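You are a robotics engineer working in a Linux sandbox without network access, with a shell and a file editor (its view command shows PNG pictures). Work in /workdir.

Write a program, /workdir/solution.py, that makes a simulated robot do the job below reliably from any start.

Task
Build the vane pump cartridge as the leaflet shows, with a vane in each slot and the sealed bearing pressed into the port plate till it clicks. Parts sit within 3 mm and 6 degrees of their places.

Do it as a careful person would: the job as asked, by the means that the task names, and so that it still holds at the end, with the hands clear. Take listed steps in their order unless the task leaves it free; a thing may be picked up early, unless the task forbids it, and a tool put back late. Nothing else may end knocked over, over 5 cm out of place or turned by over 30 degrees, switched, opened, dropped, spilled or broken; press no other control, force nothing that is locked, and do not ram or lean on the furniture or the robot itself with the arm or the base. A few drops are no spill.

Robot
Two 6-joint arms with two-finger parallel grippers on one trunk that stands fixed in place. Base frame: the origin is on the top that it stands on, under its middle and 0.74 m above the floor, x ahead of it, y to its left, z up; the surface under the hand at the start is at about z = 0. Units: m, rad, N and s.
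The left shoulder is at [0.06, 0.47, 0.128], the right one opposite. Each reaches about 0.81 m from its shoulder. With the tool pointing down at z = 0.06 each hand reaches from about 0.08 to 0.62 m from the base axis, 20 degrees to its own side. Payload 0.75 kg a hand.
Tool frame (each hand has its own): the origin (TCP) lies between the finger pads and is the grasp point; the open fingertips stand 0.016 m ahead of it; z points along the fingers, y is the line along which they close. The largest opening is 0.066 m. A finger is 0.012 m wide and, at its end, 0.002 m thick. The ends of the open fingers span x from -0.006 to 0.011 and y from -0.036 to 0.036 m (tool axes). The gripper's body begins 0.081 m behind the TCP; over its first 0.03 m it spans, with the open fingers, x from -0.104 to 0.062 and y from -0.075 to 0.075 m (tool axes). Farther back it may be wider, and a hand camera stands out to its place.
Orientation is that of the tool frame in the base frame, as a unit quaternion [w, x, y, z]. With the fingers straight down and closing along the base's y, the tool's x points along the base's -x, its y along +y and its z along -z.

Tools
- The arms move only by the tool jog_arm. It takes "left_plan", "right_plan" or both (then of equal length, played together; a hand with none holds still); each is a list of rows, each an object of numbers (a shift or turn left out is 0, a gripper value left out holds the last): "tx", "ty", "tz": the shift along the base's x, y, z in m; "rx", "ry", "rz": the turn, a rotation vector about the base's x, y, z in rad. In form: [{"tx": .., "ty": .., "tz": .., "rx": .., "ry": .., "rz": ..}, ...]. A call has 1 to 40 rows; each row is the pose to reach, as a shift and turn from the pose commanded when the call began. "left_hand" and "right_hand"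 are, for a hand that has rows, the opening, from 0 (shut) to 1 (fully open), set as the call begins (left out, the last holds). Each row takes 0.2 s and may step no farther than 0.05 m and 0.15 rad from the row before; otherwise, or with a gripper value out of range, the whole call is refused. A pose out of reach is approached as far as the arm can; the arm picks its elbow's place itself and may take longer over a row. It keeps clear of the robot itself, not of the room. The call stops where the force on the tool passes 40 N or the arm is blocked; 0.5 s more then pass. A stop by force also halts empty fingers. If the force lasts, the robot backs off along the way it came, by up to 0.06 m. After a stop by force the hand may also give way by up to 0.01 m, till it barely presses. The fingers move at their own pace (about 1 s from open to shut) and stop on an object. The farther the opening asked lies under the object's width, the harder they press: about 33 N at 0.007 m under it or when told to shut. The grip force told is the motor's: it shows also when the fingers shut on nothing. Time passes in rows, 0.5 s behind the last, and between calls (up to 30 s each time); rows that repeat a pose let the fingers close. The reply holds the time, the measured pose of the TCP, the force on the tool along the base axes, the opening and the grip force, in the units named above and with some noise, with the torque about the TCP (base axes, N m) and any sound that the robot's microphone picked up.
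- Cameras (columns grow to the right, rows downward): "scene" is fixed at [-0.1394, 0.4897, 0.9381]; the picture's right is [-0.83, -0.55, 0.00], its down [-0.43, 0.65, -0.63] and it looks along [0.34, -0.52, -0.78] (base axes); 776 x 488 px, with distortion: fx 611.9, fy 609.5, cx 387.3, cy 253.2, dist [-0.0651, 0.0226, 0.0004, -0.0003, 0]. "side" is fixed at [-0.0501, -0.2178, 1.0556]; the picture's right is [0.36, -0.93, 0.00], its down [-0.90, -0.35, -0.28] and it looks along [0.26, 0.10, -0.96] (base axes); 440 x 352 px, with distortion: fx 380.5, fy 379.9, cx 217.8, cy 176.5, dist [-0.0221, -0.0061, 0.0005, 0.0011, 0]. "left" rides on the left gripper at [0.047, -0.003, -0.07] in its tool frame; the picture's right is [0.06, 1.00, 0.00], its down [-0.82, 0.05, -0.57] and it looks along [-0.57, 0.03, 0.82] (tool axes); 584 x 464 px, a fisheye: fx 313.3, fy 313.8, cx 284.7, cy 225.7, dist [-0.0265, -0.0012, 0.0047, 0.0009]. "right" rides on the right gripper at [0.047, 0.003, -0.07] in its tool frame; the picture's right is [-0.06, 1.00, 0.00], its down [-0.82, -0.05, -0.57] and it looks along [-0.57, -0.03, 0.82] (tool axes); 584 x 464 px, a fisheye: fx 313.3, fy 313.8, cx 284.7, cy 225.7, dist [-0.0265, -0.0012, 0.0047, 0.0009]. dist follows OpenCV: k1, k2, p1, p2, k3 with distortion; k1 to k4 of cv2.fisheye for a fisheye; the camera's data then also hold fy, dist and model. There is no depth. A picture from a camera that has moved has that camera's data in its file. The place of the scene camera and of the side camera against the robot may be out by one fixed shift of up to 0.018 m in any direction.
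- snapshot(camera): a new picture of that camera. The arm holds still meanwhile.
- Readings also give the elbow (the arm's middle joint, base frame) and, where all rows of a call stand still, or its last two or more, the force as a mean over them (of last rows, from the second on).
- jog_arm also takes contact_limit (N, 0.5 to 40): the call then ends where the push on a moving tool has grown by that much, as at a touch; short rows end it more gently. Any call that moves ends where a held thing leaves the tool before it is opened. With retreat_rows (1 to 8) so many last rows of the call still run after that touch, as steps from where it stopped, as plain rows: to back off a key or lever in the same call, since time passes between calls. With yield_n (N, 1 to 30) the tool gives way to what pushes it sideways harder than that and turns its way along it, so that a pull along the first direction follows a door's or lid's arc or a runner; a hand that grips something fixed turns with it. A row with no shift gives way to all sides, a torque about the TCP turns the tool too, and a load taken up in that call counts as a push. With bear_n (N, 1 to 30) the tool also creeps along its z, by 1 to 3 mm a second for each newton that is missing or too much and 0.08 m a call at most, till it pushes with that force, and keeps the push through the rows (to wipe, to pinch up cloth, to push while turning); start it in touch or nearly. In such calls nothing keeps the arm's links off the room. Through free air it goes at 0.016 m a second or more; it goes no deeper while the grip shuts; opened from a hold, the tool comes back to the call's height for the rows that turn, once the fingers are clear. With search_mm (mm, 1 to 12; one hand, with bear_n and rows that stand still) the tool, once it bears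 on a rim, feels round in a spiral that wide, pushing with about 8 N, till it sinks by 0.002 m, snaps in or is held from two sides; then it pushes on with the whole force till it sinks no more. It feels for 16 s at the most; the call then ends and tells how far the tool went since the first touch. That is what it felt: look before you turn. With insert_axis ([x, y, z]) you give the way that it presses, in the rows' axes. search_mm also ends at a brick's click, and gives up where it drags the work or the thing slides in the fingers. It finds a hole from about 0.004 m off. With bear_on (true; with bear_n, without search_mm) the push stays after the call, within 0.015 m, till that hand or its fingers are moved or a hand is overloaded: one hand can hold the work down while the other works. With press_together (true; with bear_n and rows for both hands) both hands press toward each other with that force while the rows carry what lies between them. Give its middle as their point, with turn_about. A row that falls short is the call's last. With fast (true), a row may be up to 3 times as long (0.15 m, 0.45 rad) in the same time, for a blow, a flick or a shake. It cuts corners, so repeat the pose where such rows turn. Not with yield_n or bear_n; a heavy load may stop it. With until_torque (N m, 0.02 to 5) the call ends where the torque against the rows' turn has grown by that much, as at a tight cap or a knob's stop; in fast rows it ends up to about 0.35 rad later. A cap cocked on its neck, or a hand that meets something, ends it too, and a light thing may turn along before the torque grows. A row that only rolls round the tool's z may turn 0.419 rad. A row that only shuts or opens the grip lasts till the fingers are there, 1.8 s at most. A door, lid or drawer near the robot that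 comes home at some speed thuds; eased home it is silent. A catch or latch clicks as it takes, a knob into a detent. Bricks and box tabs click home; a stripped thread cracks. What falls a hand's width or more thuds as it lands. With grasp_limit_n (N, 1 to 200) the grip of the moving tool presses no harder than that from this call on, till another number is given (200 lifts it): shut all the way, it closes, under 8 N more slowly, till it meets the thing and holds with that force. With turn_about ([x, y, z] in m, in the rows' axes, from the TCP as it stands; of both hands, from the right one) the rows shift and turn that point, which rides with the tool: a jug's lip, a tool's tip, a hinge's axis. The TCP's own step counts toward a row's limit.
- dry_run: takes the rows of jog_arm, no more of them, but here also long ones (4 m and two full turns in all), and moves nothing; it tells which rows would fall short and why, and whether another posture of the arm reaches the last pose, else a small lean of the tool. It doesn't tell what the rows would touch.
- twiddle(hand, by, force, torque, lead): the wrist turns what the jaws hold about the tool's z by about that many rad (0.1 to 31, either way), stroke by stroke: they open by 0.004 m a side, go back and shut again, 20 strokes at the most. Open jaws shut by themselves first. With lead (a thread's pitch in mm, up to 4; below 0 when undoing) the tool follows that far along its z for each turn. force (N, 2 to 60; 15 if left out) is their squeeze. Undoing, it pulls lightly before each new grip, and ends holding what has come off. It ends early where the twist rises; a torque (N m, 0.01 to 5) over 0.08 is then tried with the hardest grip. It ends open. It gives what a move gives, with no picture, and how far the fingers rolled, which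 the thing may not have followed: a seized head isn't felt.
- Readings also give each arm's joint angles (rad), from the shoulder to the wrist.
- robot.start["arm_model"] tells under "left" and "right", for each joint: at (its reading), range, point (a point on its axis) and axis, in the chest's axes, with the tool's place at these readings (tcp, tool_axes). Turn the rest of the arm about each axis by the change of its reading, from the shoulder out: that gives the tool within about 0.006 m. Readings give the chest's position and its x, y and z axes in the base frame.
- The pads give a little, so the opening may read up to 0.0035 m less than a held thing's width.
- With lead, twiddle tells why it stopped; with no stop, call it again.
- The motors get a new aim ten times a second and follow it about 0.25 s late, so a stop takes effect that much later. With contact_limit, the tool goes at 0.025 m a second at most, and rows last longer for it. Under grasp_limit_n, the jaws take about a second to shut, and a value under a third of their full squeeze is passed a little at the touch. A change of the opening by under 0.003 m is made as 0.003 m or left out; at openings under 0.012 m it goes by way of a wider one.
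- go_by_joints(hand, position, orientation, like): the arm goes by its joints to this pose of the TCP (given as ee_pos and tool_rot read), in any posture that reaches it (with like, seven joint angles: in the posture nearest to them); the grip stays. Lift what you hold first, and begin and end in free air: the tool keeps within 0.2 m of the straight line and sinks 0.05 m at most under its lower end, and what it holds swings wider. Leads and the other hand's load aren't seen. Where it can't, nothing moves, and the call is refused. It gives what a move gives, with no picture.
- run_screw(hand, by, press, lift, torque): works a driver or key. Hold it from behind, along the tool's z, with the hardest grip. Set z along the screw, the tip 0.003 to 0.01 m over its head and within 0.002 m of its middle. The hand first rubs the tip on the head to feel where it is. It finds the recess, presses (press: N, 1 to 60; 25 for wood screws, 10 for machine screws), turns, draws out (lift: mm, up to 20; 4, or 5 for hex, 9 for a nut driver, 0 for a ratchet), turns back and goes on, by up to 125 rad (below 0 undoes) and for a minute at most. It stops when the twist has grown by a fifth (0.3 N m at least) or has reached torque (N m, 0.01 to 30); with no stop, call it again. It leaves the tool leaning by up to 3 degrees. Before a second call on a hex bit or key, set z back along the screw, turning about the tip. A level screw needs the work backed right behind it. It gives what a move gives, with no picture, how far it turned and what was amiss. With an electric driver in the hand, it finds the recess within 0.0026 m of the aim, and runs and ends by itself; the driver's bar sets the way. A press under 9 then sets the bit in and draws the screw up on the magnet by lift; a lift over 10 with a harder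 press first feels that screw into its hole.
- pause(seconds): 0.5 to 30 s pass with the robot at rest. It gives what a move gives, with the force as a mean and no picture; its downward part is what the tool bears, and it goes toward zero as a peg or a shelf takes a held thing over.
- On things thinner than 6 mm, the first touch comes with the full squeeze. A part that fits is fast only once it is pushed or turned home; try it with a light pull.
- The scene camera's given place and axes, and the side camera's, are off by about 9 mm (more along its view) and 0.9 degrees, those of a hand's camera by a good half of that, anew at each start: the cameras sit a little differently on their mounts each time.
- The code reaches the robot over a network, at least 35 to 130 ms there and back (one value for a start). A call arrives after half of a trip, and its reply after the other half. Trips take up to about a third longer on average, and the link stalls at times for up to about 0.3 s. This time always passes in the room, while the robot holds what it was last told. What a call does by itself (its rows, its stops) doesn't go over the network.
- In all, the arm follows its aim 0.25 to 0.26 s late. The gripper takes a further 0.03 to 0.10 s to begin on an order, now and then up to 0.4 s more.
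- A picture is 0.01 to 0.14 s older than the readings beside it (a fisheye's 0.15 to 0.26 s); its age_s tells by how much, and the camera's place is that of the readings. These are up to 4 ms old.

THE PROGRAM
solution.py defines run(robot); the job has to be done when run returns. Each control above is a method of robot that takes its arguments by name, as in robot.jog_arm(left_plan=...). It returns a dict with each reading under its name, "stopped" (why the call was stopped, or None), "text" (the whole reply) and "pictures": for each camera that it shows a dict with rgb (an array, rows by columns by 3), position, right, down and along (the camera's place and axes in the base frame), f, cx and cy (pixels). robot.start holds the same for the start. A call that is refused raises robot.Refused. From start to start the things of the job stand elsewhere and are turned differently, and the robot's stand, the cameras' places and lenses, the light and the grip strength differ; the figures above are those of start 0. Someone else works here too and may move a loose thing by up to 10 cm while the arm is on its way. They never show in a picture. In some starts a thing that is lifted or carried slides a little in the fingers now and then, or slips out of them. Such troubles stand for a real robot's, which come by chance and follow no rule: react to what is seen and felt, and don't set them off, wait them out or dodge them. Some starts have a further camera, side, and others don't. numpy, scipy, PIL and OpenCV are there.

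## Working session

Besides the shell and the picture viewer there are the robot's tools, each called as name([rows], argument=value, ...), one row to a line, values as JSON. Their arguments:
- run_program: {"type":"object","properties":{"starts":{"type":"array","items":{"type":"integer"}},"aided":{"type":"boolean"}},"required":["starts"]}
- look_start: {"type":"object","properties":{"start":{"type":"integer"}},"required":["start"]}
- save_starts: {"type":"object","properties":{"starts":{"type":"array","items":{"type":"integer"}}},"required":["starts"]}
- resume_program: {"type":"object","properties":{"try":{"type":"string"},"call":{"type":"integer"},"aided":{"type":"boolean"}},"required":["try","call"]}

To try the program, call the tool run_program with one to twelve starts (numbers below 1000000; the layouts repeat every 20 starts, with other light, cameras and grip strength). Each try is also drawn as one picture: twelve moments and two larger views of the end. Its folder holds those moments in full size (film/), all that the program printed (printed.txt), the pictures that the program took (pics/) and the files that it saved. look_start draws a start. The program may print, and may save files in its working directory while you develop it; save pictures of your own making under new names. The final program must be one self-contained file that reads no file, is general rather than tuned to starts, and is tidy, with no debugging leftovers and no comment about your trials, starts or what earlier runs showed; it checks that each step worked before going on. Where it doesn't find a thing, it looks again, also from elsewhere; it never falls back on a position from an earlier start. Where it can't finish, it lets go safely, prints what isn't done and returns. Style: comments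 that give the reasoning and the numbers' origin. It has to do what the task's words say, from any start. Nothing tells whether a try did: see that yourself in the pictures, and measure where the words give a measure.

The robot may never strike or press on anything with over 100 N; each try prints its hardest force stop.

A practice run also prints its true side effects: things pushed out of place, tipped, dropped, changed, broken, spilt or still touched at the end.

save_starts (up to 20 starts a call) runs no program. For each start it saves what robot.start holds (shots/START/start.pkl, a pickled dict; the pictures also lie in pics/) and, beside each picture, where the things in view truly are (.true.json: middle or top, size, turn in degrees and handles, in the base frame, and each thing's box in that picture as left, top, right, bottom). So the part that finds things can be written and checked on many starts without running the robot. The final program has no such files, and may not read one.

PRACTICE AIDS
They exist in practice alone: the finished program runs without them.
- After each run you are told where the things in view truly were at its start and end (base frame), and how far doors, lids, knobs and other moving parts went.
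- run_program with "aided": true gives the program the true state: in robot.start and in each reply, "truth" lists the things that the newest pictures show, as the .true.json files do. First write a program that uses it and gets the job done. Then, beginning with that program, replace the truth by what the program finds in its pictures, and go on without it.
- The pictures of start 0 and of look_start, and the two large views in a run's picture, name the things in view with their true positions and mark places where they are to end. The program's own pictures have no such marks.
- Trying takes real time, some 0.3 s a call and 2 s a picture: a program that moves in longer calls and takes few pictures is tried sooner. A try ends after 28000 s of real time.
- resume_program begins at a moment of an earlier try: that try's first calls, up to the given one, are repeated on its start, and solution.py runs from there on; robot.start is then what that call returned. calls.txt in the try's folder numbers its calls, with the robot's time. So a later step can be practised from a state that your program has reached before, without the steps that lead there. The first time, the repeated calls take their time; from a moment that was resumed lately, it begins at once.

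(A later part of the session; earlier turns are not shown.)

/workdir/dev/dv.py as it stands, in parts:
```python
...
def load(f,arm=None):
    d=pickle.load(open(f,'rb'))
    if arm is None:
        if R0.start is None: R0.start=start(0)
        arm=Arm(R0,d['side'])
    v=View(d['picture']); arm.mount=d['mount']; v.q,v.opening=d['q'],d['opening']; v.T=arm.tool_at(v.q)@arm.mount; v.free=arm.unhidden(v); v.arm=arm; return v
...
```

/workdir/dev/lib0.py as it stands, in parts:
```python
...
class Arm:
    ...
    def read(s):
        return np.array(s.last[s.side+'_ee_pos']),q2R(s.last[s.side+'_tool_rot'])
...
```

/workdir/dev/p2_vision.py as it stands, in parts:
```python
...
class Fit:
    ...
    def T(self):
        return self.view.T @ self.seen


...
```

View /tmp/a.png

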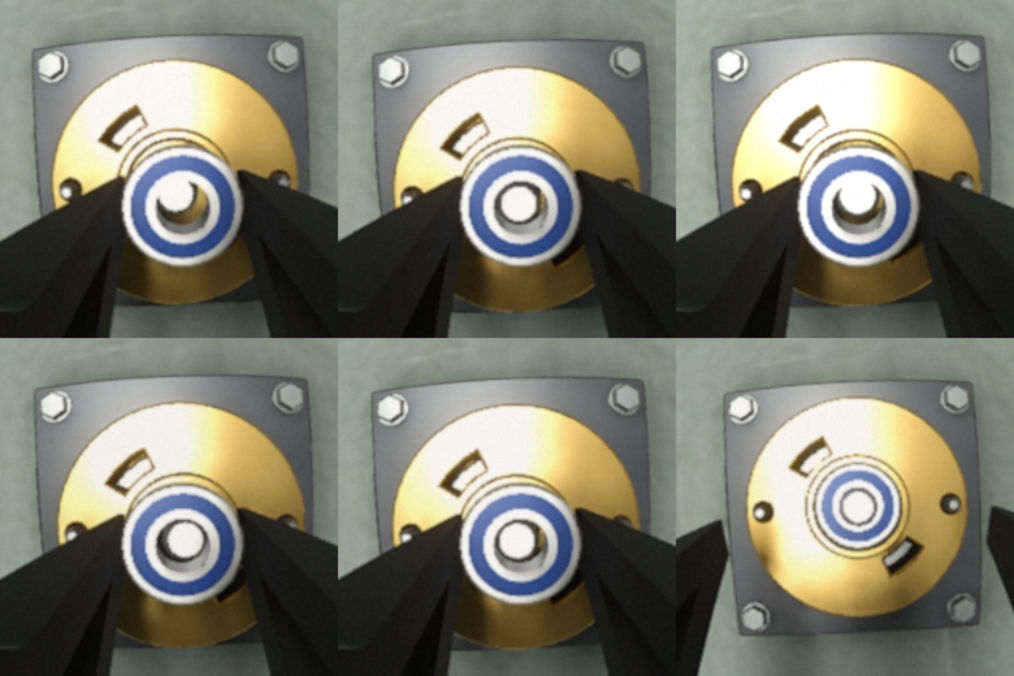

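```bash
cd /workdir/runs/067_start2001; cat > /workdir/dev/chk.py <<'E'
"""chk.py RUN x y: the last looks down on the stack before the plate, in one picture"""
import glob,json,cv2,numpy as np,re,sys
out=[]
for run,x,y in zip(sys.argv[1::3],sys.argv[2::3],sys.argv[3::3]):
    fs=sorted(glob.glob('/workdir/runs/%s/pics/*.png'%run),key=lambda f:int(re.findall(r'/(\d+)_[a-z]+\.png',f)[0]))
    sel=[]
    for f in fs:
        j=json.load(open(f[:-4]+'.json')); p=np.array(j['position'])
        if np.hypot(p[0]-float(x),p[1]-float(y))<.06 and p[2]>.205 and 'scene' not in f and 'side' not in f:
            R=np.c_[j['right'],j['down'],j['along']]; P=R.T@(np.array([float(x),float(y),.07])-p)
            r=np.hypot(*P[:2]); t=np.arctan2(r,P[2]); u,v=(P[:2]/r*t*j['f']+[j['cx'],j['cy']]).astype(int)
            im=cv2.getRectSubPix(cv2.imread(f),(190,190),(float(u),float(v)))
            c=im[55:135,55:135].astype(float); brass=(c[...,2]>1.45*c[...,0]+3).mean()
            sel.append((f,im,brass,c.mean()))
    print([(s[0][-13:],round(s[2],2)) for s in sel[-16:]])
    k=max(i for i,s in enumerate(sel) if s[2]<.2 and i<len(sel)-2 and all(t[2]<.25 for t in sel[max(i-2,0):i]))
    out.append(np.hstack([s[1] for s in sel[k-3:k+1]]))
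cv2.imwrite('/tmp/a.png',cv2.resize(np.vstack(out),None,fx=1.5,fy=1.5,interpolation=cv2.INTER_CUBIC))
E
python3 /workdir/dev/chk.py 067_start2001 .285 .05
```

```text
[('/410_left.png', np.float64(0.01)), ('/413_left.png', np.float64(0.01)), ('432_right.png', np.float64(0.0)), ('435_right.png', np.float64(0.02)), ('450_right.png', np.float64(0.2)), ('453_right.png', np.float64(0.31)), ('463_right.png', np.float64(0.21)), ('477_right.png', np.float64(0.22)), ('480_right.png', np.float64(0.1)), ('482_right.png', np.float64(0.13)), ('484_right.png', np.float64(0.06)), ('486_right.png', np.float64(0.12)), ('488_right.png', np.float64(0.08)), ('490_right.png', np.float64(0.07)), ('498_right.png', np.float64(0.09)), ('/502_left.png', np.float64(0.52))]
```

View /tmp/a.png

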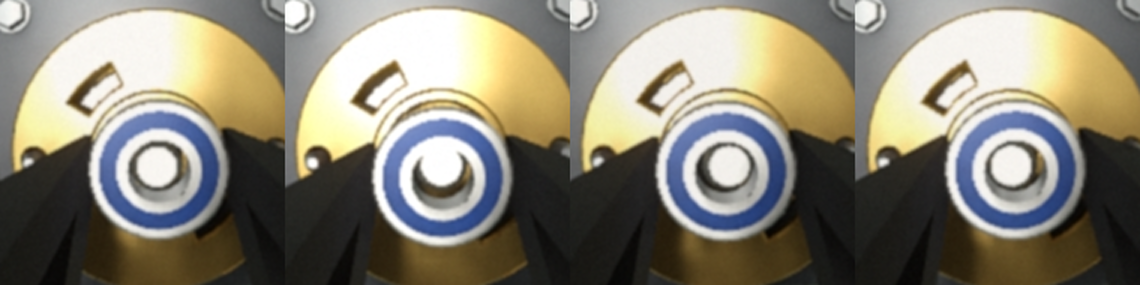

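```bash
cd /workdir/dev; python3 - <<'E'
s=open('chk.py').read()
s=s.replace("    print([(s[0][-13:],round(s[2],2)) for s in sel[-16:]])\n","")
s=s.replace("k=max(i for i,s in enumerate(sel) if s[2]<.2 and i<len(sel)-2 and all(t[2]<.25 for t in sel[max(i-2,0):i]))","k=next(i for i,s in enumerate(sel) if s[2]>.17 and i>len(sel)*.45 and all(t[2]<.17 for t in sel[i-3:i]))-1; print([s[0][-13:] for s in sel[k-3:k+1]])")
open('chk.py','w').write(s)
E
python3 chk.py 067_start2001 .285 .05
```

```text
['/410_left.png', '/413_left.png', '432_right.png', '435_right.png']
```

View /tmp/a.png

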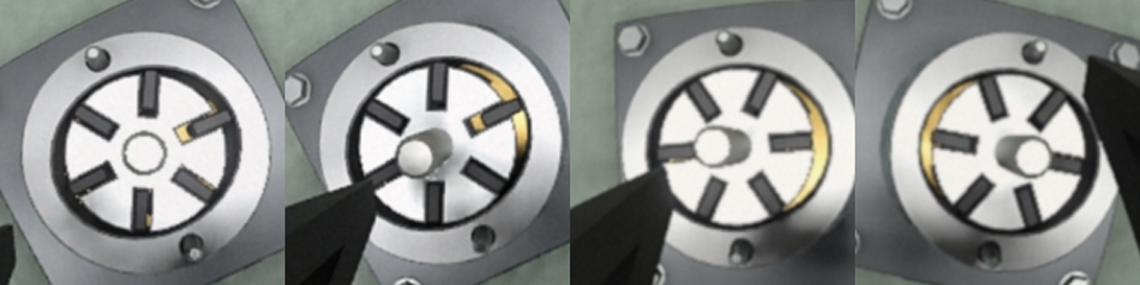

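run_program(starts=[2006,2007,2008,2009,2010,2011])

```text
start 2006: the program ran to its end; ended at 899 s after 410 calls; force stops 0; side effects: none; picture: runs/068_start2006/film.png
truly, at the start (base frame, m): cam ring middle [0.158, 0.119, 0.012], turned -27.0 degrees; slotted rotor middle [0.397, 0.204, 0.036], turned 27.0 degrees; carbon vane middle [0.167, -0.051, 0.016], turned -13.0 degrees; carbon vane middle [0.16, -0.082, 0.016], turned -13.0 degrees; carbon vane middle [0.153, -0.113, 0.016], turned -13.0 degrees; carbon vane middle [0.145, -0.144, 0.016], turned -13.0 degrees; carbon vane middle [0.138, -0.176, 0.016], turned -13.0 degrees; carbon vane middle [0.13, -0.207, 0.016], turned -13.0 degrees; port plate middle [0.376, -0.136, 0.01], turned -17.0 degrees; sealed bearing middle [0.416, 0.06, 0.005], turned -137.0 degrees; vane rack middle [0.149, -0.129, 0.006], turned -103.0 degrees; leaflet middle [0.605, 0.182, 0.133], turned -75.0 degrees; rotor block middle [0.32, 0.335, 0.008], turned -90.0 degrees
truly, at the end (base frame, m): cam ring middle [0.285, 0.05, 0.058], turned -90.0 degrees; slotted rotor middle [0.285, 0.05, 0.068], turned 29.0 degrees; port plate middle [0.285, 0.05, 0.08], turned -90.0 degrees; sealed bearing middle [0.285, 0.05, 0.09], turned 118.0 degrees; rotor block middle [0.32, 0.335, 0.008], turned -90.0 degrees
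Setback: the cam ring is not where it was
Done: all parts are seen in their seats, and the bearing has clicked home.

start 2007: the program ran to its end; ended at 886 s after 387 calls; force stops 0; side effects: none; picture: runs/068_start2007/film.png
truly, at the start (base frame, m): cam ring middle [0.19, 0.19, 0.012], turned 144.0 degrees; slotted rotor middle [0.444, 0.127, 0.036], turned 44.0 degrees; carbon vane middle [0.151, -0.04, 0.016], turned -22.0 degrees; carbon vane middle [0.139, -0.07, 0.016], turned -22.0 degrees; carbon vane middle [0.127, -0.1, 0.016], turned -22.0 degrees; carbon vane middle [0.115, -0.129, 0.016], turned -22.0 degrees; carbon vane middle [0.103, -0.159, 0.016], turned -22.0 degrees; carbon vane middle [0.091, -0.189, 0.016], turned -22.0 degrees; port plate middle [0.418, -0.086, 0.01], turned -44.0 degrees; sealed bearing middle [0.529, -0.16, 0.005], turned -42.0 degrees; leaflet middle [0.61, 0.117, 0.133], turned -90.0 degrees; vane rack middle [0.121, -0.115, 0.006], turned -112.0 degrees; rotor block middle [0.32, 0.335, 0.008], turned -90.0 degrees
truly, at the end (base frame, m): cam ring middle [0.285, 0.05, 0.058], turned -90.0 degrees; slotted rotor middle [0.285, 0.05, 0.068], turned -148.0 degrees; carbon vane middle [0.304, 0.04, 0.058], turned 153.0 degrees; carbon vane middle [0.268, 0.04, 0.058], turned 32.0 degrees; carbon vane middle [0.286, 0.03, 0.058], turned 92.0 degrees; port plate middle [0.285, 0.05, 0.08], turned -90.0 degrees; sealed bearing middle [0.285, 0.05, 0.09], turned 49.0 degrees; rotor block middle [0.32, 0.335, 0.008], turned -90.0 degrees
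Done: all parts are seen in their seats, and the bearing has clicked home.

start 2008: the program ran to its end; ended at 1081 s after 474 calls; force stops 0; side effects: none; picture: runs/068_start2008/film.png
truly, at the start (base frame, m): cam ring middle [0.321, 0.216, 0.012], turned -126.0 degrees; slotted rotor middle [0.384, 0.08, 0.033], turned 44.0 degrees; carbon vane middle [0.282, -0.135, 0.016], turned 0.0 degrees; carbon vane middle [0.282, -0.167, 0.016], turned 0.0 degrees; carbon vane middle [0.282, -0.199, 0.016], turned 0.0 degrees; carbon vane middle [0.282, -0.231, 0.016], turned 0.0 degrees; carbon vane middle [0.281, -0.263, 0.016], turned 0.0 degrees; carbon vane middle [0.281, -0.295, 0.016], turned 0.0 degrees; port plate middle [0.397, -0.102, 0.01], turned 116.0 degrees; sealed bearing middle [0.152, -0.19, 0.005], turned -103.0 degrees; vane rack middle [0.282, -0.215, 0.006], turned -90.0 degrees; leaflet middle [0.595, 0.017, 0.133], turned -93.0 degrees; rotor block middle [0.32, 0.335, 0.008], turned -90.0 degrees
truly, at the end (base frame, m): cam ring middle [0.285, 0.05, 0.058], turned 89.0 degrees; slotted rotor middle [0.285, 0.05, 0.068], turned -30.0 degrees; carbon vane middle [0.285, 0.07, 0.058], turned -90.0 degrees; carbon vane middle [0.302, 0.06, 0.058], turned -150.0 degrees; carbon vane middle [0.268, 0.06, 0.058], turned -30.0 degrees; carbon vane middle [0.268, 0.04, 0.058], turned 30.0 degrees; carbon vane middle [0.285, 0.03, 0.058], turned 90.0 degrees; port plate middle [0.285, 0.05, 0.08], turned 90.0 degrees; sealed bearing middle [0.285, 0.05, 0.09], turned 76.0 degrees; rotor block middle [0.32, 0.335, 0.008], turned -90.0 degrees; vane rack middle [0.277, -0.221, 0.006], turned -91.0 degrees
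Done: all parts are seen in their seats, and the bearing has clicked home.

start 2009: the program ran to its end; ended at 929 s after 401 calls; force stops 0; side effects: none; picture: runs/068_start2009/film.png
truly, at the start (base frame, m): cam ring middle [0.438, 0.168, 0.012], turned -129.0 degrees; slotted rotor middle [0.427, 0.381, 0.036], turned -8.0 degrees; carbon vane middle [0.28, 0.007, 0.016], turned -13.0 degrees; carbon vane middle [0.273, -0.024, 0.016], turned -13.0 degrees; carbon vane middle [0.265, -0.055, 0.016], turned -13.0 degrees; carbon vane middle [0.258, -0.087, 0.016], turned -13.0 degrees; carbon vane middle [0.251, -0.118, 0.016], turned -13.0 degrees; carbon vane middle [0.243, -0.149, 0.016], turned -13.0 degrees; port plate middle [0.425, -0.172, 0.01], turned 7.0 degrees; sealed bearing middle [0.408, 0.027, 0.005], turned -112.0 degrees; vane rack middle [0.262, -0.071, 0.006], turned -103.0 degrees; leaflet middle [0.671, 0.196, 0.133], turned -86.0 degrees; rotor block middle [0.32, 0.435, 0.008], turned -90.0 degrees
truly, at the end (base frame, m): cam ring middle [0.285, 0.15, 0.058], turned 90.0 degrees; slotted rotor middle [0.285, 0.15, 0.068], turned -30.0 degrees; carbon vane middle [0.268, 0.16, 0.058], turned -31.0 degrees; port plate middle [0.285, 0.15, 0.08], turned -90.0 degrees; sealed bearing middle [0.285, 0.15, 0.09], turned -113.0 degrees; rotor block middle [0.32, 0.435, 0.008], turned -90.0 degrees
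Done: all parts are seen in their seats, and the bearing has clicked home.

start 2010: the program ran to its end; ended at 925 s after 421 calls; force stops 0; side effects: none; picture: runs/068_start2010/film.png
truly, at the start (base frame, m): cam ring middle [0.388, 0.205, 0.012], turned 62.0 degrees; slotted rotor middle [0.157, 0.076, 0.036], turned -25.0 degrees; carbon vane middle [0.236, -0.087, 0.016], turned -11.0 degrees; carbon vane middle [0.231, -0.118, 0.016], turned -11.0 degrees; carbon vane middle [0.225, -0.149, 0.016], turned -11.0 degrees; carbon vane middle [0.219, -0.181, 0.016], turned -11.0 degrees; carbon vane middle [0.213, -0.212, 0.016], turned -11.0 degrees; carbon vane middle [0.207, -0.244, 0.016], turned -11.0 degrees; port plate middle [0.107, -0.105, 0.01], turned -131.0 degrees; sealed bearing middle [0.274, -0.357, 0.005], turned 76.0 degrees; vane rack middle [0.222, -0.165, 0.006], turned -101.0 degrees; rotor block middle [0.32, 0.335, 0.008], turned -90.0 degrees; leaflet middle [0.649, -0.042, 0.133], turned -85.0 degrees
truly, at the end (base frame, m): cam ring middle [0.285, 0.05, 0.058], turned 90.0 degrees; slotted rotor middle [0.285, 0.05, 0.068], turned 149.0 degrees; port plate middle [0.285, 0.05, 0.08], turned 90.0 degrees; sealed bearing middle [0.285, 0.05, 0.09], turned -102.0 degrees; rotor block middle [0.32, 0.335, 0.008], turned -90.0 degrees; vane rack middle [0.218, -0.169, 0.006], turned -101.0 degrees
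Done: all parts are seen in their seats, and the bearing has clicked home.

start 2011: the program ran to its end; ended at 924 s after 394 calls; force stops 0; side effects: none; picture: runs/068_start2011/film.png
truly, at the start (base frame, m): cam ring middle [0.383, 0.094, 0.012], turned 26.0 degrees; slotted rotor middle [0.375, -0.072, 0.036], turned -102.0 degrees; carbon vane middle [0.175, -0.094, 0.016], turned 25.0 degrees; carbon vane middle [0.189, -0.123, 0.016], turned 25.0 degrees; carbon vane middle [0.202, -0.152, 0.016], turned 25.0 degrees; carbon vane middle [0.215, -0.182, 0.016], turned 25.0 degrees; carbon vane middle [0.229, -0.211, 0.016], turned 25.0 degrees; carbon vane middle [0.242, -0.24, 0.016], turned 25.0 degrees; port plate middle [0.056, -0.132, 0.01], turned -171.0 degrees; sealed bearing middle [0.312, -0.234, 0.005], turned 68.0 degrees; vane rack middle [0.209, -0.167, 0.006], turned -65.0 degrees; rotor block middle [0.32, 0.235, 0.008], turned -90.0 degrees; vane sets carton middle [0.73, 0.46, 0.025], turned -94.0 degrees; leaflet middle [0.595, 0.001, 0.133], turned -78.0 degrees
truly, at the end (base frame, m): cam ring middle [0.285, -0.05, 0.058], turned 90.0 degrees; slotted rotor middle [0.285, -0.05, 0.068], turned 90.0 degrees; carbon vane middle [0.285, -0.03, 0.058], turned -90.0 degrees; carbon vane middle [0.302, -0.04, 0.058], turned -150.0 degrees; carbon vane middle [0.303, -0.06, 0.058], turned 151.0 degrees; carbon vane middle [0.285, -0.07, 0.058], turned 91.0 degrees; carbon vane middle [0.268, -0.04, 0.058], turned 150.0 degrees; carbon vane middle [0.268, -0.06, 0.058], turned -150.0 degrees; port plate middle [0.285, -0.05, 0.08], turned 90.0 degrees; sealed bearing middle [0.285, -0.05, 0.09],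 turned -114.0 degrees; rotor block middle [0.32, 0.235, 0.008], turned -90.0 degrees; vane rack middle [0.206, -0.17, 0.006], turned -66.0 degrees
Done: all parts are seen in their seats, and the bearing has clicked home.
```

```bash
cd /workdir/dev; python3 chk.py 068_start2006 .285 .05 068_start2007 .285 .05 068_start2008 .285 .05 068_start2009 .285 .15 068_start2010 .285 .05; python3 -c "
import cv2; im=cv2.imread('/tmp/a.png'); cv2.imwrite('/tmp/a.png',cv2.resize(im,None,fx=.75,fy=.75,interpolation=cv2.INTER_AREA))"
```

```text
['/348_left.png', '/364_left.png', '/367_left.png', '/370_left.png']
['/303_left.png', '/337_left.png', '/340_left.png', '/344_left.png']
['/374_left.png', '/430_left.png', '/433_left.png', '/436_left.png']
['/312_left.png', '/341_left.png', '/344_left.png', '/347_left.png']
['/345_left.png', '/378_left.png', '/382_left.png', '/385_left.png']
```

View /tmp/a.png

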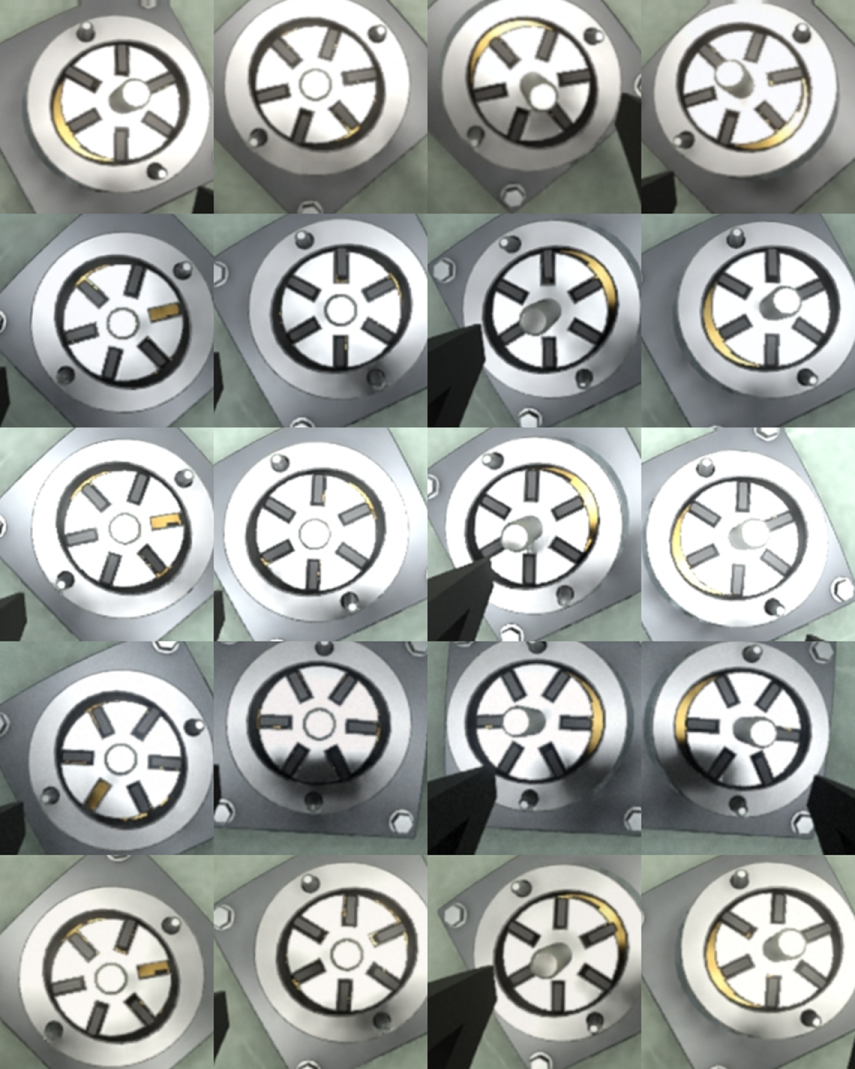

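run_program(starts=[2012,2013,2014,2015,2016,2017])

```text
start 2012: the program ran to its end; ended at 1089 s after 460 calls; force stops 0; side effects: none; picture: runs/069_start2012/film.png
truly, at the start (base frame, m): cam ring middle [0.221, 0.312, 0.012], turned 158.0 degrees; slotted rotor middle [0.139, 0.098, 0.036], turned 123.0 degrees; carbon vane middle [0.359, -0.039, 0.016], turned -25.0 degrees; carbon vane middle [0.346, -0.068, 0.016], turned -25.0 degrees; carbon vane middle [0.332, -0.097, 0.016], turned -25.0 degrees; carbon vane middle [0.319, -0.126, 0.016], turned -25.0 degrees; carbon vane middle [0.305, -0.155, 0.016], turned -25.0 degrees; carbon vane middle [0.292, -0.184, 0.016], turned -25.0 degrees; port plate middle [0.42, 0.048, 0.01], turned -178.0 degrees; sealed bearing middle [0.211, -0.023, 0.005], turned 91.0 degrees; vane rack middle [0.326, -0.111, 0.006], turned -115.0 degrees; rotor block middle [0.32, 0.435, 0.008], turned -90.0 degrees; leaflet middle [0.617, 0.087, 0.133], turned -82.0 degrees
truly, at the end (base frame, m): cam ring middle [0.285, 0.15, 0.058], turned 90.0 degrees; slotted rotor middle [0.285, 0.15, 0.068], turned 90.0 degrees; port plate middle [0.285, 0.15, 0.08], turned -90.0 degrees; sealed bearing middle [0.285, 0.15, 0.09], turned 92.0 degrees; rotor block middle [0.32, 0.435, 0.008], turned -90.0 degrees; vane rack middle [0.324, -0.11, 0.006], turned -115.0 degrees
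Setback: the fingers have missed the vane
Setback: the hand can't look down on the fixture
Done: all parts are seen in their seats, and the bearing has clicked home.

start 2013: the program ran to its end; ended at 812 s after 372 calls; force stops 0; side effects: none; picture: runs/069_start2013/film.png
truly, at the start (base frame, m): cam ring middle [0.05, 0.214, 0.012], turned 153.0 degrees; slotted rotor middle [0.285, 0.34, 0.033], turned 176.0 degrees; carbon vane middle [0.073, -0.085, 0.016], turned 22.0 degrees; carbon vane middle [0.085, -0.115, 0.016], turned 22.0 degrees; carbon vane middle [0.097, -0.144, 0.016], turned 22.0 degrees; carbon vane middle [0.108, -0.174, 0.016], turned 22.0 degrees; carbon vane middle [0.12, -0.204, 0.016], turned 22.0 degrees; carbon vane middle [0.132, -0.233, 0.016], turned 22.0 degrees; port plate middle [0.377, 0.037, 0.01], turned -81.0 degrees; sealed bearing middle [0.35, -0.086, 0.005], turned 86.0 degrees; rotor block middle [0.305, 0.255, 0.008], turned -100.0 degrees; leaflet middle [0.622, 0.119, 0.133], turned -89.0 degrees; vane rack middle [0.102, -0.159, 0.006], turned -68.0 degrees
truly, at the end (base frame, m): cam ring middle [0.235, 0.05, 0.058], turned -90.0 degrees; slotted rotor middle [0.235, 0.05, 0.068], turned 150.0 degrees; port plate middle [0.235, 0.05, 0.08], turned -90.0 degrees; sealed bearing middle [0.235, 0.05, 0.09], turned -142.0 degrees; rotor block middle [0.305, 0.255, 0.008], turned -100.0 degrees
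Done: all parts are seen in their seats, and the bearing has clicked home.

start 2014: the program ran to its end; ended at 934 s after 418 calls; force stops 0; side effects: none; picture: runs/069_start2014/film.png
truly, at the start (base frame, m): cam ring middle [0.422, 0.156, 0.012], turned -159.0 degrees; slotted rotor middle [0.224, 0.258, 0.036], turned -172.0 degrees; carbon vane middle [0.108, -0.037, 0.016], turned 26.0 degrees; carbon vane middle [0.122, -0.066, 0.016], turned 26.0 degrees; carbon vane middle [0.136, -0.095, 0.016], turned 26.0 degrees; carbon vane middle [0.15, -0.124, 0.016], turned 26.0 degrees; carbon vane middle [0.164, -0.152, 0.016], turned 26.0 degrees; carbon vane middle [0.178, -0.181, 0.016], turned 26.0 degrees; port plate middle [0.385, -0.084, 0.01], turned -85.0 degrees; sealed bearing middle [0.289, -0.29, 0.005], turned 79.0 degrees; vane rack middle [0.143, -0.109, 0.006], turned -64.0 degrees; leaflet middle [0.63, 0.134, 0.133], turned -80.0 degrees; rotor block middle [0.32, 0.335, 0.008], turned -90.0 degrees
truly, at the end (base frame, m): cam ring middle [0.285, 0.05, 0.058], turned 90.0 degrees; slotted rotor middle [0.285, 0.05, 0.068], turned -29.0 degrees; port plate middle [0.285, 0.05, 0.08], turned -90.0 degrees; sealed bearing middle [0.285, 0.05, 0.09], turned 62.0 degrees; rotor block middle [0.32, 0.335, 0.008], turned -90.0 degrees
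Setback: the rotor is not where it was
Done: all parts are seen in their seats, and the bearing has clicked home.

start 2015: the program ran to its end; ended at 908 s after 413 calls; force stops 0; side effects: none; picture: runs/069_start2015/film.png
truly, at the start (base frame, m): cam ring middle [0.388, 0.197, 0.012], turned 82.0 degrees; slotted rotor middle [0.193, 0.256, 0.036], turned 121.0 degrees; carbon vane middle [0.184, -0.084, 0.016], turned 16.0 degrees; carbon vane middle [0.193, -0.115, 0.016], turned 16.0 degrees; carbon vane middle [0.201, -0.146, 0.016], turned 16.0 degrees; carbon vane middle [0.21, -0.177, 0.016], turned 16.0 degrees; carbon vane middle [0.219, -0.207, 0.016], turned 16.0 degrees; carbon vane middle [0.228, -0.238, 0.016], turned 16.0 degrees; port plate middle [0.379, -0.002, 0.01], turned -159.0 degrees; sealed bearing middle [0.325, -0.09, 0.005], turned 107.0 degrees; vane rack middle [0.206, -0.161, 0.006], turned -74.0 degrees; leaflet middle [0.601, 0.097, 0.133], turned -83.0 degrees; rotor block middle [0.27, 0.385, 0.008], turned -90.0 degrees
truly, at the end (base frame, m): cam ring middle [0.235, 0.1, 0.058], turned -90.0 degrees; slotted rotor middle [0.235, 0.1, 0.068], turned -29.0 degrees; port plate middle [0.235, 0.1, 0.08], turned -90.0 degrees; sealed bearing middle [0.235, 0.1, 0.09], turned -40.0 degrees; rotor block middle [0.27, 0.385, 0.008], turned -90.0 degrees; vane rack middle [0.204, -0.166, 0.006], turned -75.0 degrees
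Done: all parts are seen in their seats, and the bearing has clicked home.

start 2016: the program ran to its end; ended at 792 s after 351 calls; force stops 0; side effects: none; picture: runs/069_start2016/film.png
truly, at the start (base frame, m): cam ring middle [0.15, 0.052, 0.012], turned -90.0 degrees; slotted rotor middle [0.441, 0.298, 0.036], turned 55.0 degrees; carbon vane middle [0.291, -0.001, 0.016], turned -17.0 degrees; carbon vane middle [0.282, -0.032, 0.016], turned -17.0 degrees; carbon vane middle [0.273, -0.062, 0.016], turned -17.0 degrees; carbon vane middle [0.263, -0.093, 0.016], turned -17.0 degrees; carbon vane middle [0.254, -0.124, 0.016], turned -17.0 degrees; carbon vane middle [0.245, -0.154, 0.016], turned -17.0 degrees; port plate middle [0.41, -0.117, 0.01], turned 8.0 degrees; sealed bearing middle [0.442, 0.015, 0.005], turned -137.0 degrees; vane rack middle [0.268, -0.078, 0.006], turned -107.0 degrees; leaflet middle [0.626, 0.023, 0.133], turned -88.0 degrees; rotor block middle [0.32, 0.435, 0.008], turned -90.0 degrees
truly, at the end (base frame, m): cam ring middle [0.285, 0.15, 0.058], turned 90.0 degrees; slotted rotor middle [0.285, 0.15, 0.068], turned 90.0 degrees; carbon vane middle [0.267, 0.16, 0.058], turned -31.0 degrees; port plate middle [0.285, 0.15, 0.08], turned 90.0 degrees; sealed bearing middle [0.285, 0.15, 0.09], turned -138.0 degrees; rotor block middle [0.32, 0.435, 0.008], turned -90.0 degrees
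Done: all parts are seen in their seats, and the bearing has clicked home.

start 2017: the program ran to its end; ended at 802 s after 348 calls; force stops 0; side effects: none; picture: runs/069_start2017/film.png
truly, at the start (base frame, m): cam ring middle [0.327, 0.306, 0.012], turned 73.0 degrees; slotted rotor middle [0.162, 0.104, 0.036], turned -32.0 degrees; carbon vane middle [0.346, -0.029, 0.016], turned -20.0 degrees; carbon vane middle [0.335, -0.059, 0.016], turned -20.0 degrees; carbon vane middle [0.324, -0.089, 0.016], turned -20.0 degrees; carbon vane middle [0.313, -0.119, 0.016], turned -20.0 degrees; carbon vane middle [0.302, -0.149, 0.016], turned -20.0 degrees; carbon vane middle [0.291, -0.179, 0.016], turned -20.0 degrees; port plate middle [0.447, 0.313, 0.01], turned 100.0 degrees; sealed bearing middle [0.119, 0.033, 0.005], turned -22.0 degrees; vane rack middle [0.318, -0.104, 0.006], turned -110.0 degrees; leaflet middle [0.631, 0.269, 0.133], turned -95.0 degrees; rotor block middle [0.32, 0.435, 0.008], turned -90.0 degrees
truly, at the end (base frame, m): cam ring middle [0.285, 0.15, 0.058], turned 90.0 degrees; slotted rotor middle [0.285, 0.15, 0.068], turned 150.0 degrees; carbon vane middle [0.302, 0.159, 0.058], turned -150.0 degrees; carbon vane middle [0.267, 0.16, 0.058], turned -29.0 degrees; carbon vane middle [0.285, 0.169, 0.058], turned -90.0 degrees; carbon vane middle [0.268, 0.14, 0.058], turned 30.0 degrees; carbon vane middle [0.285, 0.13, 0.058], turned 90.0 degrees; port plate middle [0.285, 0.15, 0.08], turned -90.0 degrees; sealed bearing middle [0.285, 0.15, 0.09], turned -36.0 degrees; rotor block middle [0.32, 0.435, 0.008], turned -90.0 degrees; leaflet middle [0.631, 0.269, 0.133], turned -95.0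 degrees
Done: all parts are seen in their seats, and the bearing has clicked home.
```

```bash
cd /workdir/dev; python3 chk.py 069_start2012 .285 .15 069_start2013 .235 .05 069_start2014 .285 .05 069_start2015 .235 .1 069_start2016 .285 .15 069_start2017 .285 .15; python3 -c "
import cv2; im=cv2.imread('/tmp/a.png'); cv2.imwrite('/tmp/a.png',cv2.resize(im,None,fx=.65,fy=.65,interpolation=cv2.INTER_AREA))"; cp ../solution.py ../final_067.py
```

```text
['/408_left.png', '426_right.png', '/432_left.png', '/435_left.png']
['/314_left.png', '/317_left.png', '/320_left.png', '/335_left.png']
['/362_left.png', '/365_left.png', '382_right.png', '385_right.png']
['/373_left.png', '/376_left.png', '/379_left.png', '/413_left.png']
['/300_left.png', '/316_left.png', '/319_left.png', '/322_left.png']
['/305_left.png', '/308_left.png', '/311_left.png', '/344_left.png']
```

View /tmp/a.png

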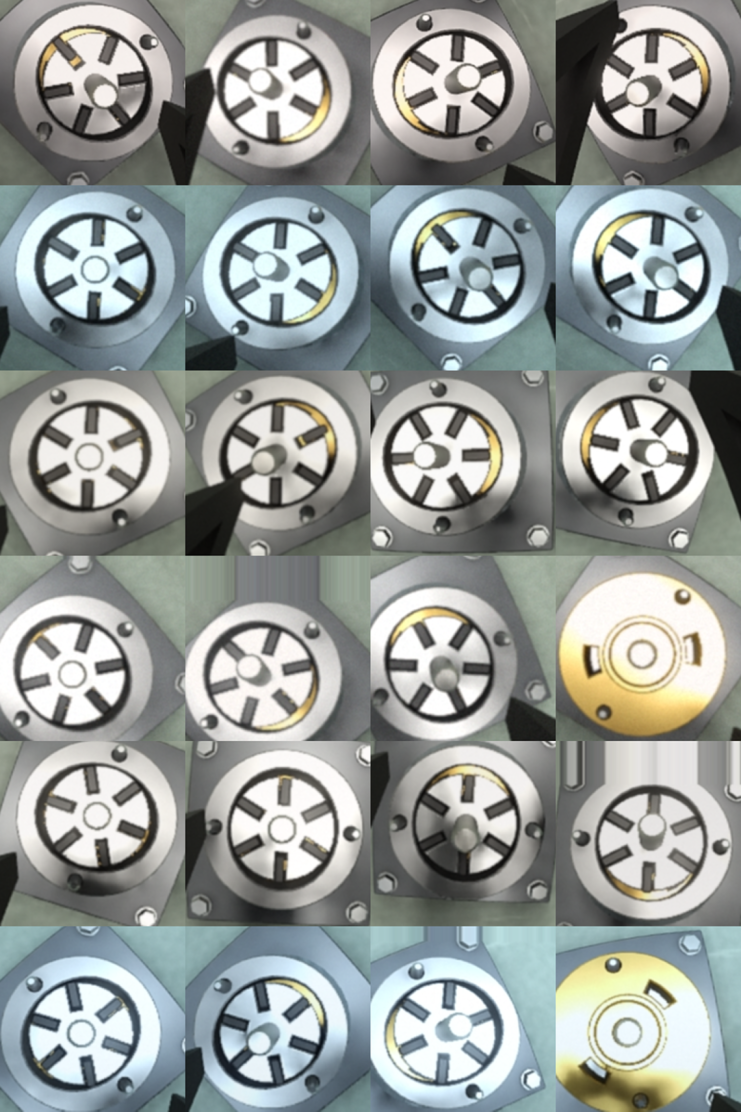

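run_program(starts=[2018,2019,3104,3212,3307,3411])

```text
start 2018: the program ran to its end; ended at 938 s after 413 calls; force stops 0; side effects: none; picture: runs/070_start2018/film.png
truly, at the start (base frame, m): cam ring middle [0.44, 0.198, 0.012], turned 39.0 degrees; slotted rotor middle [0.136, 0.137, 0.036], turned 123.0 degrees; carbon vane middle [0.159, -0.005, 0.016], turned 25.0 degrees; carbon vane middle [0.173, -0.034, 0.016], turned 25.0 degrees; carbon vane middle [0.186, -0.063, 0.016], turned 25.0 degrees; carbon vane middle [0.2, -0.092, 0.016], turned 25.0 degrees; carbon vane middle [0.213, -0.121, 0.016], turned 25.0 degrees; carbon vane middle [0.226, -0.15, 0.016], turned 25.0 degrees; port plate middle [0.423, -0.022, 0.01], turned -23.0 degrees; sealed bearing middle [0.146, 0.065, 0.005], turned -82.0 degrees; vane rack middle [0.193, -0.078, 0.006], turned -65.0 degrees; leaflet middle [0.639, 0.13, 0.133], turned -97.0 degrees; rotor block middle [0.32, 0.435, 0.008], turned -90.0 degrees
truly, at the end (base frame, m): cam ring middle [0.285, 0.15, 0.058], turned 90.0 degrees; slotted rotor middle [0.285, 0.15, 0.068], turned -29.0 degrees; port plate middle [0.285, 0.15, 0.08], turned 90.0 degrees; sealed bearing middle [0.285, 0.15, 0.09], turned 95.0 degrees; rotor block middle [0.32, 0.435, 0.008], turned -90.0 degrees
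Done: all parts are seen in their seats, and the bearing has clicked home.

start 2019: the program ran to its end; ended at 792 s after 357 calls; force stops 0; side effects: none; picture: runs/070_start2019/film.png
truly, at the start (base frame, m): cam ring middle [0.416, 0.231, 0.012], turned 81.0 degrees; slotted rotor middle [0.244, 0.258, 0.036], turned 166.0 degrees; carbon vane middle [0.106, 0.048, 0.016], turned 34.0 degrees; carbon vane middle [0.124, 0.022, 0.016], turned 34.0 degrees; carbon vane middle [0.142, -0.005, 0.016], turned 34.0 degrees; carbon vane middle [0.159, -0.032, 0.016], turned 34.0 degrees; carbon vane middle [0.177, -0.058, 0.016], turned 34.0 degrees; carbon vane middle [0.195, -0.085, 0.016], turned 34.0 degrees; port plate middle [0.309, -0.308, 0.01], turned 140.0 degrees; sealed bearing middle [0.433, -0.001, 0.005], turned -55.0 degrees; leaflet middle [0.605, 0.079, 0.133], turned -94.0 degrees; vane rack middle [0.15, -0.018, 0.006], turned -56.0 degrees; rotor block middle [0.32, 0.385, 0.008], turned -90.0 degrees
truly, at the end (base frame, m): cam ring middle [0.285, 0.1, 0.058], turned -90.0 degrees; slotted rotor middle [0.285, 0.1, 0.068], turned 30.0 degrees; carbon vane middle [0.302, 0.09, 0.058], turned -30.0 degrees; carbon vane middle [0.268, 0.09, 0.058], turned -151.0 degrees; carbon vane middle [0.285, 0.12, 0.058], turned 90.0 degrees; carbon vane middle [0.303, 0.11, 0.058], turned 30.0 degrees; carbon vane middle [0.268, 0.11, 0.058], turned 150.0 degrees; carbon vane middle [0.285, 0.08, 0.058], turned 89.0 degrees; port plate middle [0.285, 0.1, 0.08], turned 90.0 degrees; sealed bearing middle [0.285, 0.1, 0.09], turned -161.0 degrees; rotor block middle [0.32, 0.385, 0.008], turned -90.0 degrees
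Done: all parts are seen in their seats, and the bearing has clicked home.

start 3104: the program ran to its end; ended at 1012 s after 456 calls; force stops 0; side effects: none; picture: runs/070_start3104/film.png
truly, at the start (base frame, m): cam ring middle [0.4, 0.196, 0.012], turned -69.0 degrees; slotted rotor middle [0.176, 0.246, 0.036], turned 110.0 degrees; carbon vane middle [0.297, -0.124, 0.016], turned -12.0 degrees; carbon vane middle [0.29, -0.155, 0.016], turned -12.0 degrees; carbon vane middle [0.283, -0.187, 0.016], turned -12.0 degrees; carbon vane middle [0.276, -0.218, 0.016], turned -12.0 degrees; carbon vane middle [0.27, -0.249, 0.016], turned -12.0 degrees; carbon vane middle [0.263, -0.281, 0.016], turned -12.0 degrees; port plate middle [0.396, -0.104, 0.01], turned 53.0 degrees; sealed bearing middle [0.398, 0.054, 0.005], turned 66.0 degrees; vane rack middle [0.28, -0.202, 0.006], turned -102.0 degrees; leaflet middle [0.589, -0.055, 0.133], turned -89.0 degrees; rotor block middle [0.32, 0.335, 0.008], turned -90.0 degrees
truly, at the end (base frame, m): cam ring middle [0.285, 0.05, 0.058], turned 90.0 degrees; slotted rotor middle [0.285, 0.05, 0.068], turned 92.0 degrees; carbon vane middle [0.302, 0.06, 0.058], turned 32.0 degrees; carbon vane middle [0.302, 0.041, 0.058], turned 152.0 degrees; carbon vane middle [0.267, 0.06, 0.058], turned -28.0 degrees; carbon vane middle [0.284, 0.07, 0.058], turned -88.0 degrees; carbon vane middle [0.268, 0.04, 0.058], turned 32.0 degrees; carbon vane middle [0.286, 0.03, 0.058], turned 92.0 degrees; port plate middle [0.285, 0.05, 0.08], turned 90.0 degrees; sealed bearing middle [0.285, 0.05, 0.09], turned 52.0 degrees; rotor block middle [0.32, 0.335, 0.008], turned -90.0 degrees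; vane rack middle [0.276, -0.206, 0.006], turned -102.0 degrees
Done: all parts are seen in their seats, and the bearing has clicked home.

start 3212: the program ran to its end; ended at 963 s after 444 calls; force stops 0; side effects: none; picture: runs/070_start3212/film.png
truly, at the start (base frame, m): cam ring middle [0.221, 0.312, 0.012], turned 158.0 degrees; slotted rotor middle [0.139, 0.098, 0.036], turned 123.0 degrees; carbon vane middle [0.359, -0.039, 0.016], turned -25.0 degrees; carbon vane middle [0.346, -0.068, 0.016], turned -25.0 degrees; carbon vane middle [0.332, -0.097, 0.016], turned -25.0 degrees; carbon vane middle [0.319, -0.126, 0.016], turned -25.0 degrees; carbon vane middle [0.305, -0.155, 0.016], turned -25.0 degrees; carbon vane middle [0.292, -0.184, 0.016], turned -25.0 degrees; port plate middle [0.42, 0.048, 0.01], turned -178.0 degrees; sealed bearing middle [0.211, -0.023, 0.005], turned 91.0 degrees; vane rack middle [0.326, -0.111, 0.006], turned -115.0 degrees; leaflet middle [0.617, 0.087, 0.133], turned -82.0 degrees; rotor block middle [0.32, 0.435, 0.008], turned -90.0 degrees
truly, at the end (base frame, m): cam ring middle [0.285, 0.15, 0.058], turned 90.0 degrees; slotted rotor middle [0.285, 0.15, 0.068], turned 150.0 degrees; port plate middle [0.285, 0.15, 0.08], turned -90.0 degrees; sealed bearing middle [0.285, 0.15, 0.09], turned 92.0 degrees; rotor block middle [0.32, 0.435, 0.008], turned -90.0 degrees; vane rack middle [0.323, -0.109, 0.006], turned -115.0 degrees
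Setback: the port plate is not where it was
Done: all parts are seen in their seats, and the bearing has clicked home.

start 3307: the program ran to its end; ended at 851 s after 383 calls; force stops 0; side effects: none; picture: runs/070_start3307/film.png
truly, at the start (base frame, m): cam ring middle [0.19, 0.19, 0.012], turned 144.0 degrees; slotted rotor middle [0.444, 0.127, 0.036], turned 44.0 degrees; carbon vane middle [0.151, -0.04, 0.016], turned -22.0 degrees; carbon vane middle [0.139, -0.07, 0.016], turned -22.0 degrees; carbon vane middle [0.127, -0.1, 0.016], turned -22.0 degrees; carbon vane middle [0.115, -0.129, 0.016], turned -22.0 degrees; carbon vane middle [0.103, -0.159, 0.016], turned -22.0 degrees; carbon vane middle [0.091, -0.189, 0.016], turned -22.0 degrees; port plate middle [0.418, -0.086, 0.01], turned -44.0 degrees; sealed bearing middle [0.529, -0.16, 0.005], turned -42.0 degrees; leaflet middle [0.61, 0.117, 0.133], turned -90.0 degrees; vane rack middle [0.121, -0.115, 0.006], turned -112.0 degrees; rotor block middle [0.32, 0.335, 0.008], turned -90.0 degrees
truly, at the end (base frame, m): cam ring middle [0.285, 0.05, 0.058], turned -90.0 degrees; slotted rotor middle [0.285, 0.05, 0.068], turned -148.0 degrees; port plate middle [0.285, 0.05, 0.08], turned -90.0 degrees; sealed bearing middle [0.285, 0.05, 0.09], turned 46.0 degrees; rotor block middle [0.32, 0.335, 0.008], turned -90.0 degrees
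Done: all parts are seen in their seats, and the bearing has clicked home.

start 3411: the program ran to its end; ended at 883 s after 391 calls; force stops 0; side effects: none; picture: runs/070_start3411/film.png
truly, at the start (base frame, m): cam ring middle [0.383, 0.094, 0.012], turned 26.0 degrees; slotted rotor middle [0.375, -0.072, 0.036], turned -102.0 degrees; carbon vane middle [0.175, -0.094, 0.016], turned 25.0 degrees; carbon vane middle [0.189, -0.123, 0.016], turned 25.0 degrees; carbon vane middle [0.202, -0.152, 0.016], turned 25.0 degrees; carbon vane middle [0.215, -0.182, 0.016], turned 25.0 degrees; carbon vane middle [0.229, -0.211, 0.016], turned 25.0 degrees; carbon vane middle [0.242, -0.24, 0.016], turned 25.0 degrees; port plate middle [0.056, -0.132, 0.01], turned -171.0 degrees; sealed bearing middle [0.312, -0.234, 0.005], turned 68.0 degrees; rotor block middle [0.32, 0.235, 0.008], turned -90.0 degrees; vane rack middle [0.209, -0.167, 0.006], turned -65.0 degrees; vane sets carton middle [0.73, 0.46, 0.025], turned -94.0 degrees
truly, at the end (base frame, m): cam ring middle [0.285, -0.05, 0.058], turned 90.0 degrees; slotted rotor middle [0.285, -0.05, 0.068], turned 88.0 degrees; carbon vane middle [0.302, -0.041, 0.058], turned -152.0 degrees; carbon vane middle [0.286, -0.031, 0.058], turned -92.0 degrees; carbon vane middle [0.284, -0.07, 0.058], turned 88.0 degrees; carbon vane middle [0.302, -0.061, 0.058], turned -32.0 degrees; carbon vane middle [0.267, -0.039, 0.058], turned 148.0 degrees; carbon vane middle [0.268, -0.059, 0.058], turned -152.0 degrees; port plate middle [0.285, -0.05, 0.08], turned 90.0 degrees; sealed bearing middle [0.285, -0.05, 0.09], turned -113.0 degrees; rotor block middle [0.32, 0.235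, 0.008], turned -90.0 degrees; vane rack middle [0.208, -0.171, 0.006], turned -65.0 degrees
Done: all parts are seen in their seats, and the bearing has clicked home.
```

```bash
cd /workdir/dev; python3 chk.py 070_start2018 .285 .15 070_start3212 .285 .15 070_start3307 .285 .05; python3 -c "
import cv2; im=cv2.imread('/tmp/a.png'); cv2.imwrite('/tmp/a.png',cv2.resize(im,None,fx=.7,fy=.7,interpolation=cv2.INTER_AREA))"; cat ../runs/0{67,68,69,70}_*/printed.txt | sort | uniq -c; cmp ../solution.py ../final_067.py && echo same
```

```text
['/332_left.png', '/362_left.png', '/365_left.png', '/368_left.png']
['/375_left.png', '/378_left.png', '/393_left.png', '/396_left.png']
['/325_left.png', '/328_left.png', '344_right.png', '348_right.png']
     24 Done: all parts are seen in their seats, and the bearing has clicked home.
      1 Setback: right hand out of reach, approached as far as the arm can
      1 Setback: stopped in row 5 (right hand): the held thing left the tool; the commanded pose is now the measured one
      1 Setback: the cam ring is not where it was
      1 Setback: the fingers have missed the vane
      1 Setback: the hand can't look down on the fixture
      1 Setback: the port plate is not where it was
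      1 Setback: the rotor is not where it was
same
```

View /tmp/a.png

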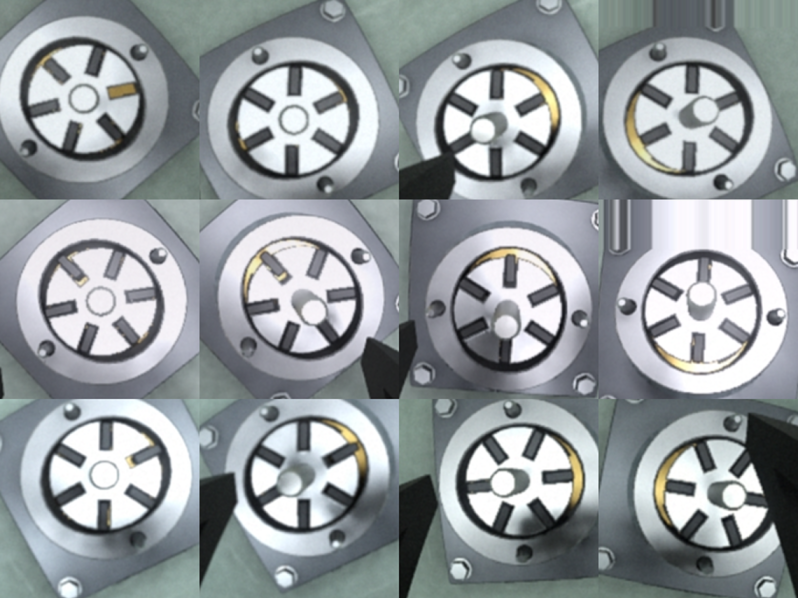

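```bash
cd /workdir/runs; python3 - <<'E'
import glob,json,re,cv2,numpy as np
for run in ('067_start2003','069_start2012'):
    calls=[l.split() for l in open(run+'/calls.txt')]
    print(run,[(c[0],c[1]) for c in calls if c[3]=='go_by_joints'], len(calls))
    print(sorted(glob.glob(run+'/film/*')))
E
ls 067_start2003/pics | grep png | tr '\n' ' ' | cut -c1-2500
```

```text
067_start2003 [('1', '0.8'), ('3', '4.6'), ('290', '636.9')] 379
['067_start2003/film/00_0s.png', '067_start2003/film/01_39s.png', '067_start2003/film/02_68s.png', '067_start2003/film/03_133s.png', '067_start2003/film/04_173s.png', '067_start2003/film/05_222s.png', '067_start2003/film/06_277s.png', '067_start2003/film/07_350s.png', '067_start2003/film/08_431s.png', '067_start2003/film/09_535s.png', '067_start2003/film/10_689s.png', '067_start2003/film/11_836s.png']
069_start2012 [('1', '0.8'), ('3', '5.5')] 460
['069_start2012/film/00_0s.png', '069_start2012/film/01_25s.png', '069_start2012/film/02_74s.png', '069_start2012/film/03_134s.png', '069_start2012/film/04_172s.png', '069_start2012/film/05_258s.png', '069_start2012/film/06_323s.png', '069_start2012/film/07_474s.png', '069_start2012/film/08_592s.png', '069_start2012/film/09_738s.png', '069_start2012/film/10_1015s.png', '069_start2012/film/11_1089s.png']
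000_left.png 000_right.png 000_scene.png 000_side.png 006_right.png 007_left.png 011_right.png 013_right.png 016_right.png 018_right.png 022_right.png 024_right.png 027_right.png 029_right.png 035_left.png 037_left.png 040_left.png 042_left.png 046_left.png 048_left.png 051_left.png 053_left.png 057_left.png 060_left.png 062_left.png 067_left.png 069_left.png 072_left.png 074_left.png 077_left.png 079_left.png 081_left.png 084_left.png 086_left.png 098_left.png 105_right.png 107_right.png 109_right.png 114_right.png 118_right.png 120_right.png 122_right.png 132_right.png 136_right.png 138_right.png 141_right.png 145_right.png 147_right.png 149_right.png 152_right.png 160_right.png 164_right.png 166_right.png 168_right.png 173_right.png 175_right.png 177_right.png 179_right.png 188_right.png 191_right.png 194_right.png 196_right.png 198_right.png 203_right.png 205_right.png 207_right.png 209_right.png 218_right.png 221_right.png 224_right.png 226_right.png 230_right.png 232_right.png 234_right.png 237_right.png 239_right.png 247_right.png 251_right.png 253_right.png 255_right.png 257_right.png 261_right.png 265_right.png 267_right.png 269_right.png 271_right.png 280_right.png 284_right.png 286_right.png 288_right.png 293_right.png 295_right.png 297_right.png 299_right.png 301_right.png 310_right.png 313_right.png 316_right.png 320_right.png 322_right.png 325_right.png 334_right.png 336_right.png 338_right.png 342_right.png 345_right.png 348_right.png 350_right.png 352_right.png 356_right.png 358_right.png 361_right.png 363_right.png 373_right.png 376_right.png 378_right.png 380_right.png 385_right.png 387_right.png 389_right.png 391_right.png 393_right.png 401_right.png 404_right.png 407_right.png 409_right.png 
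```

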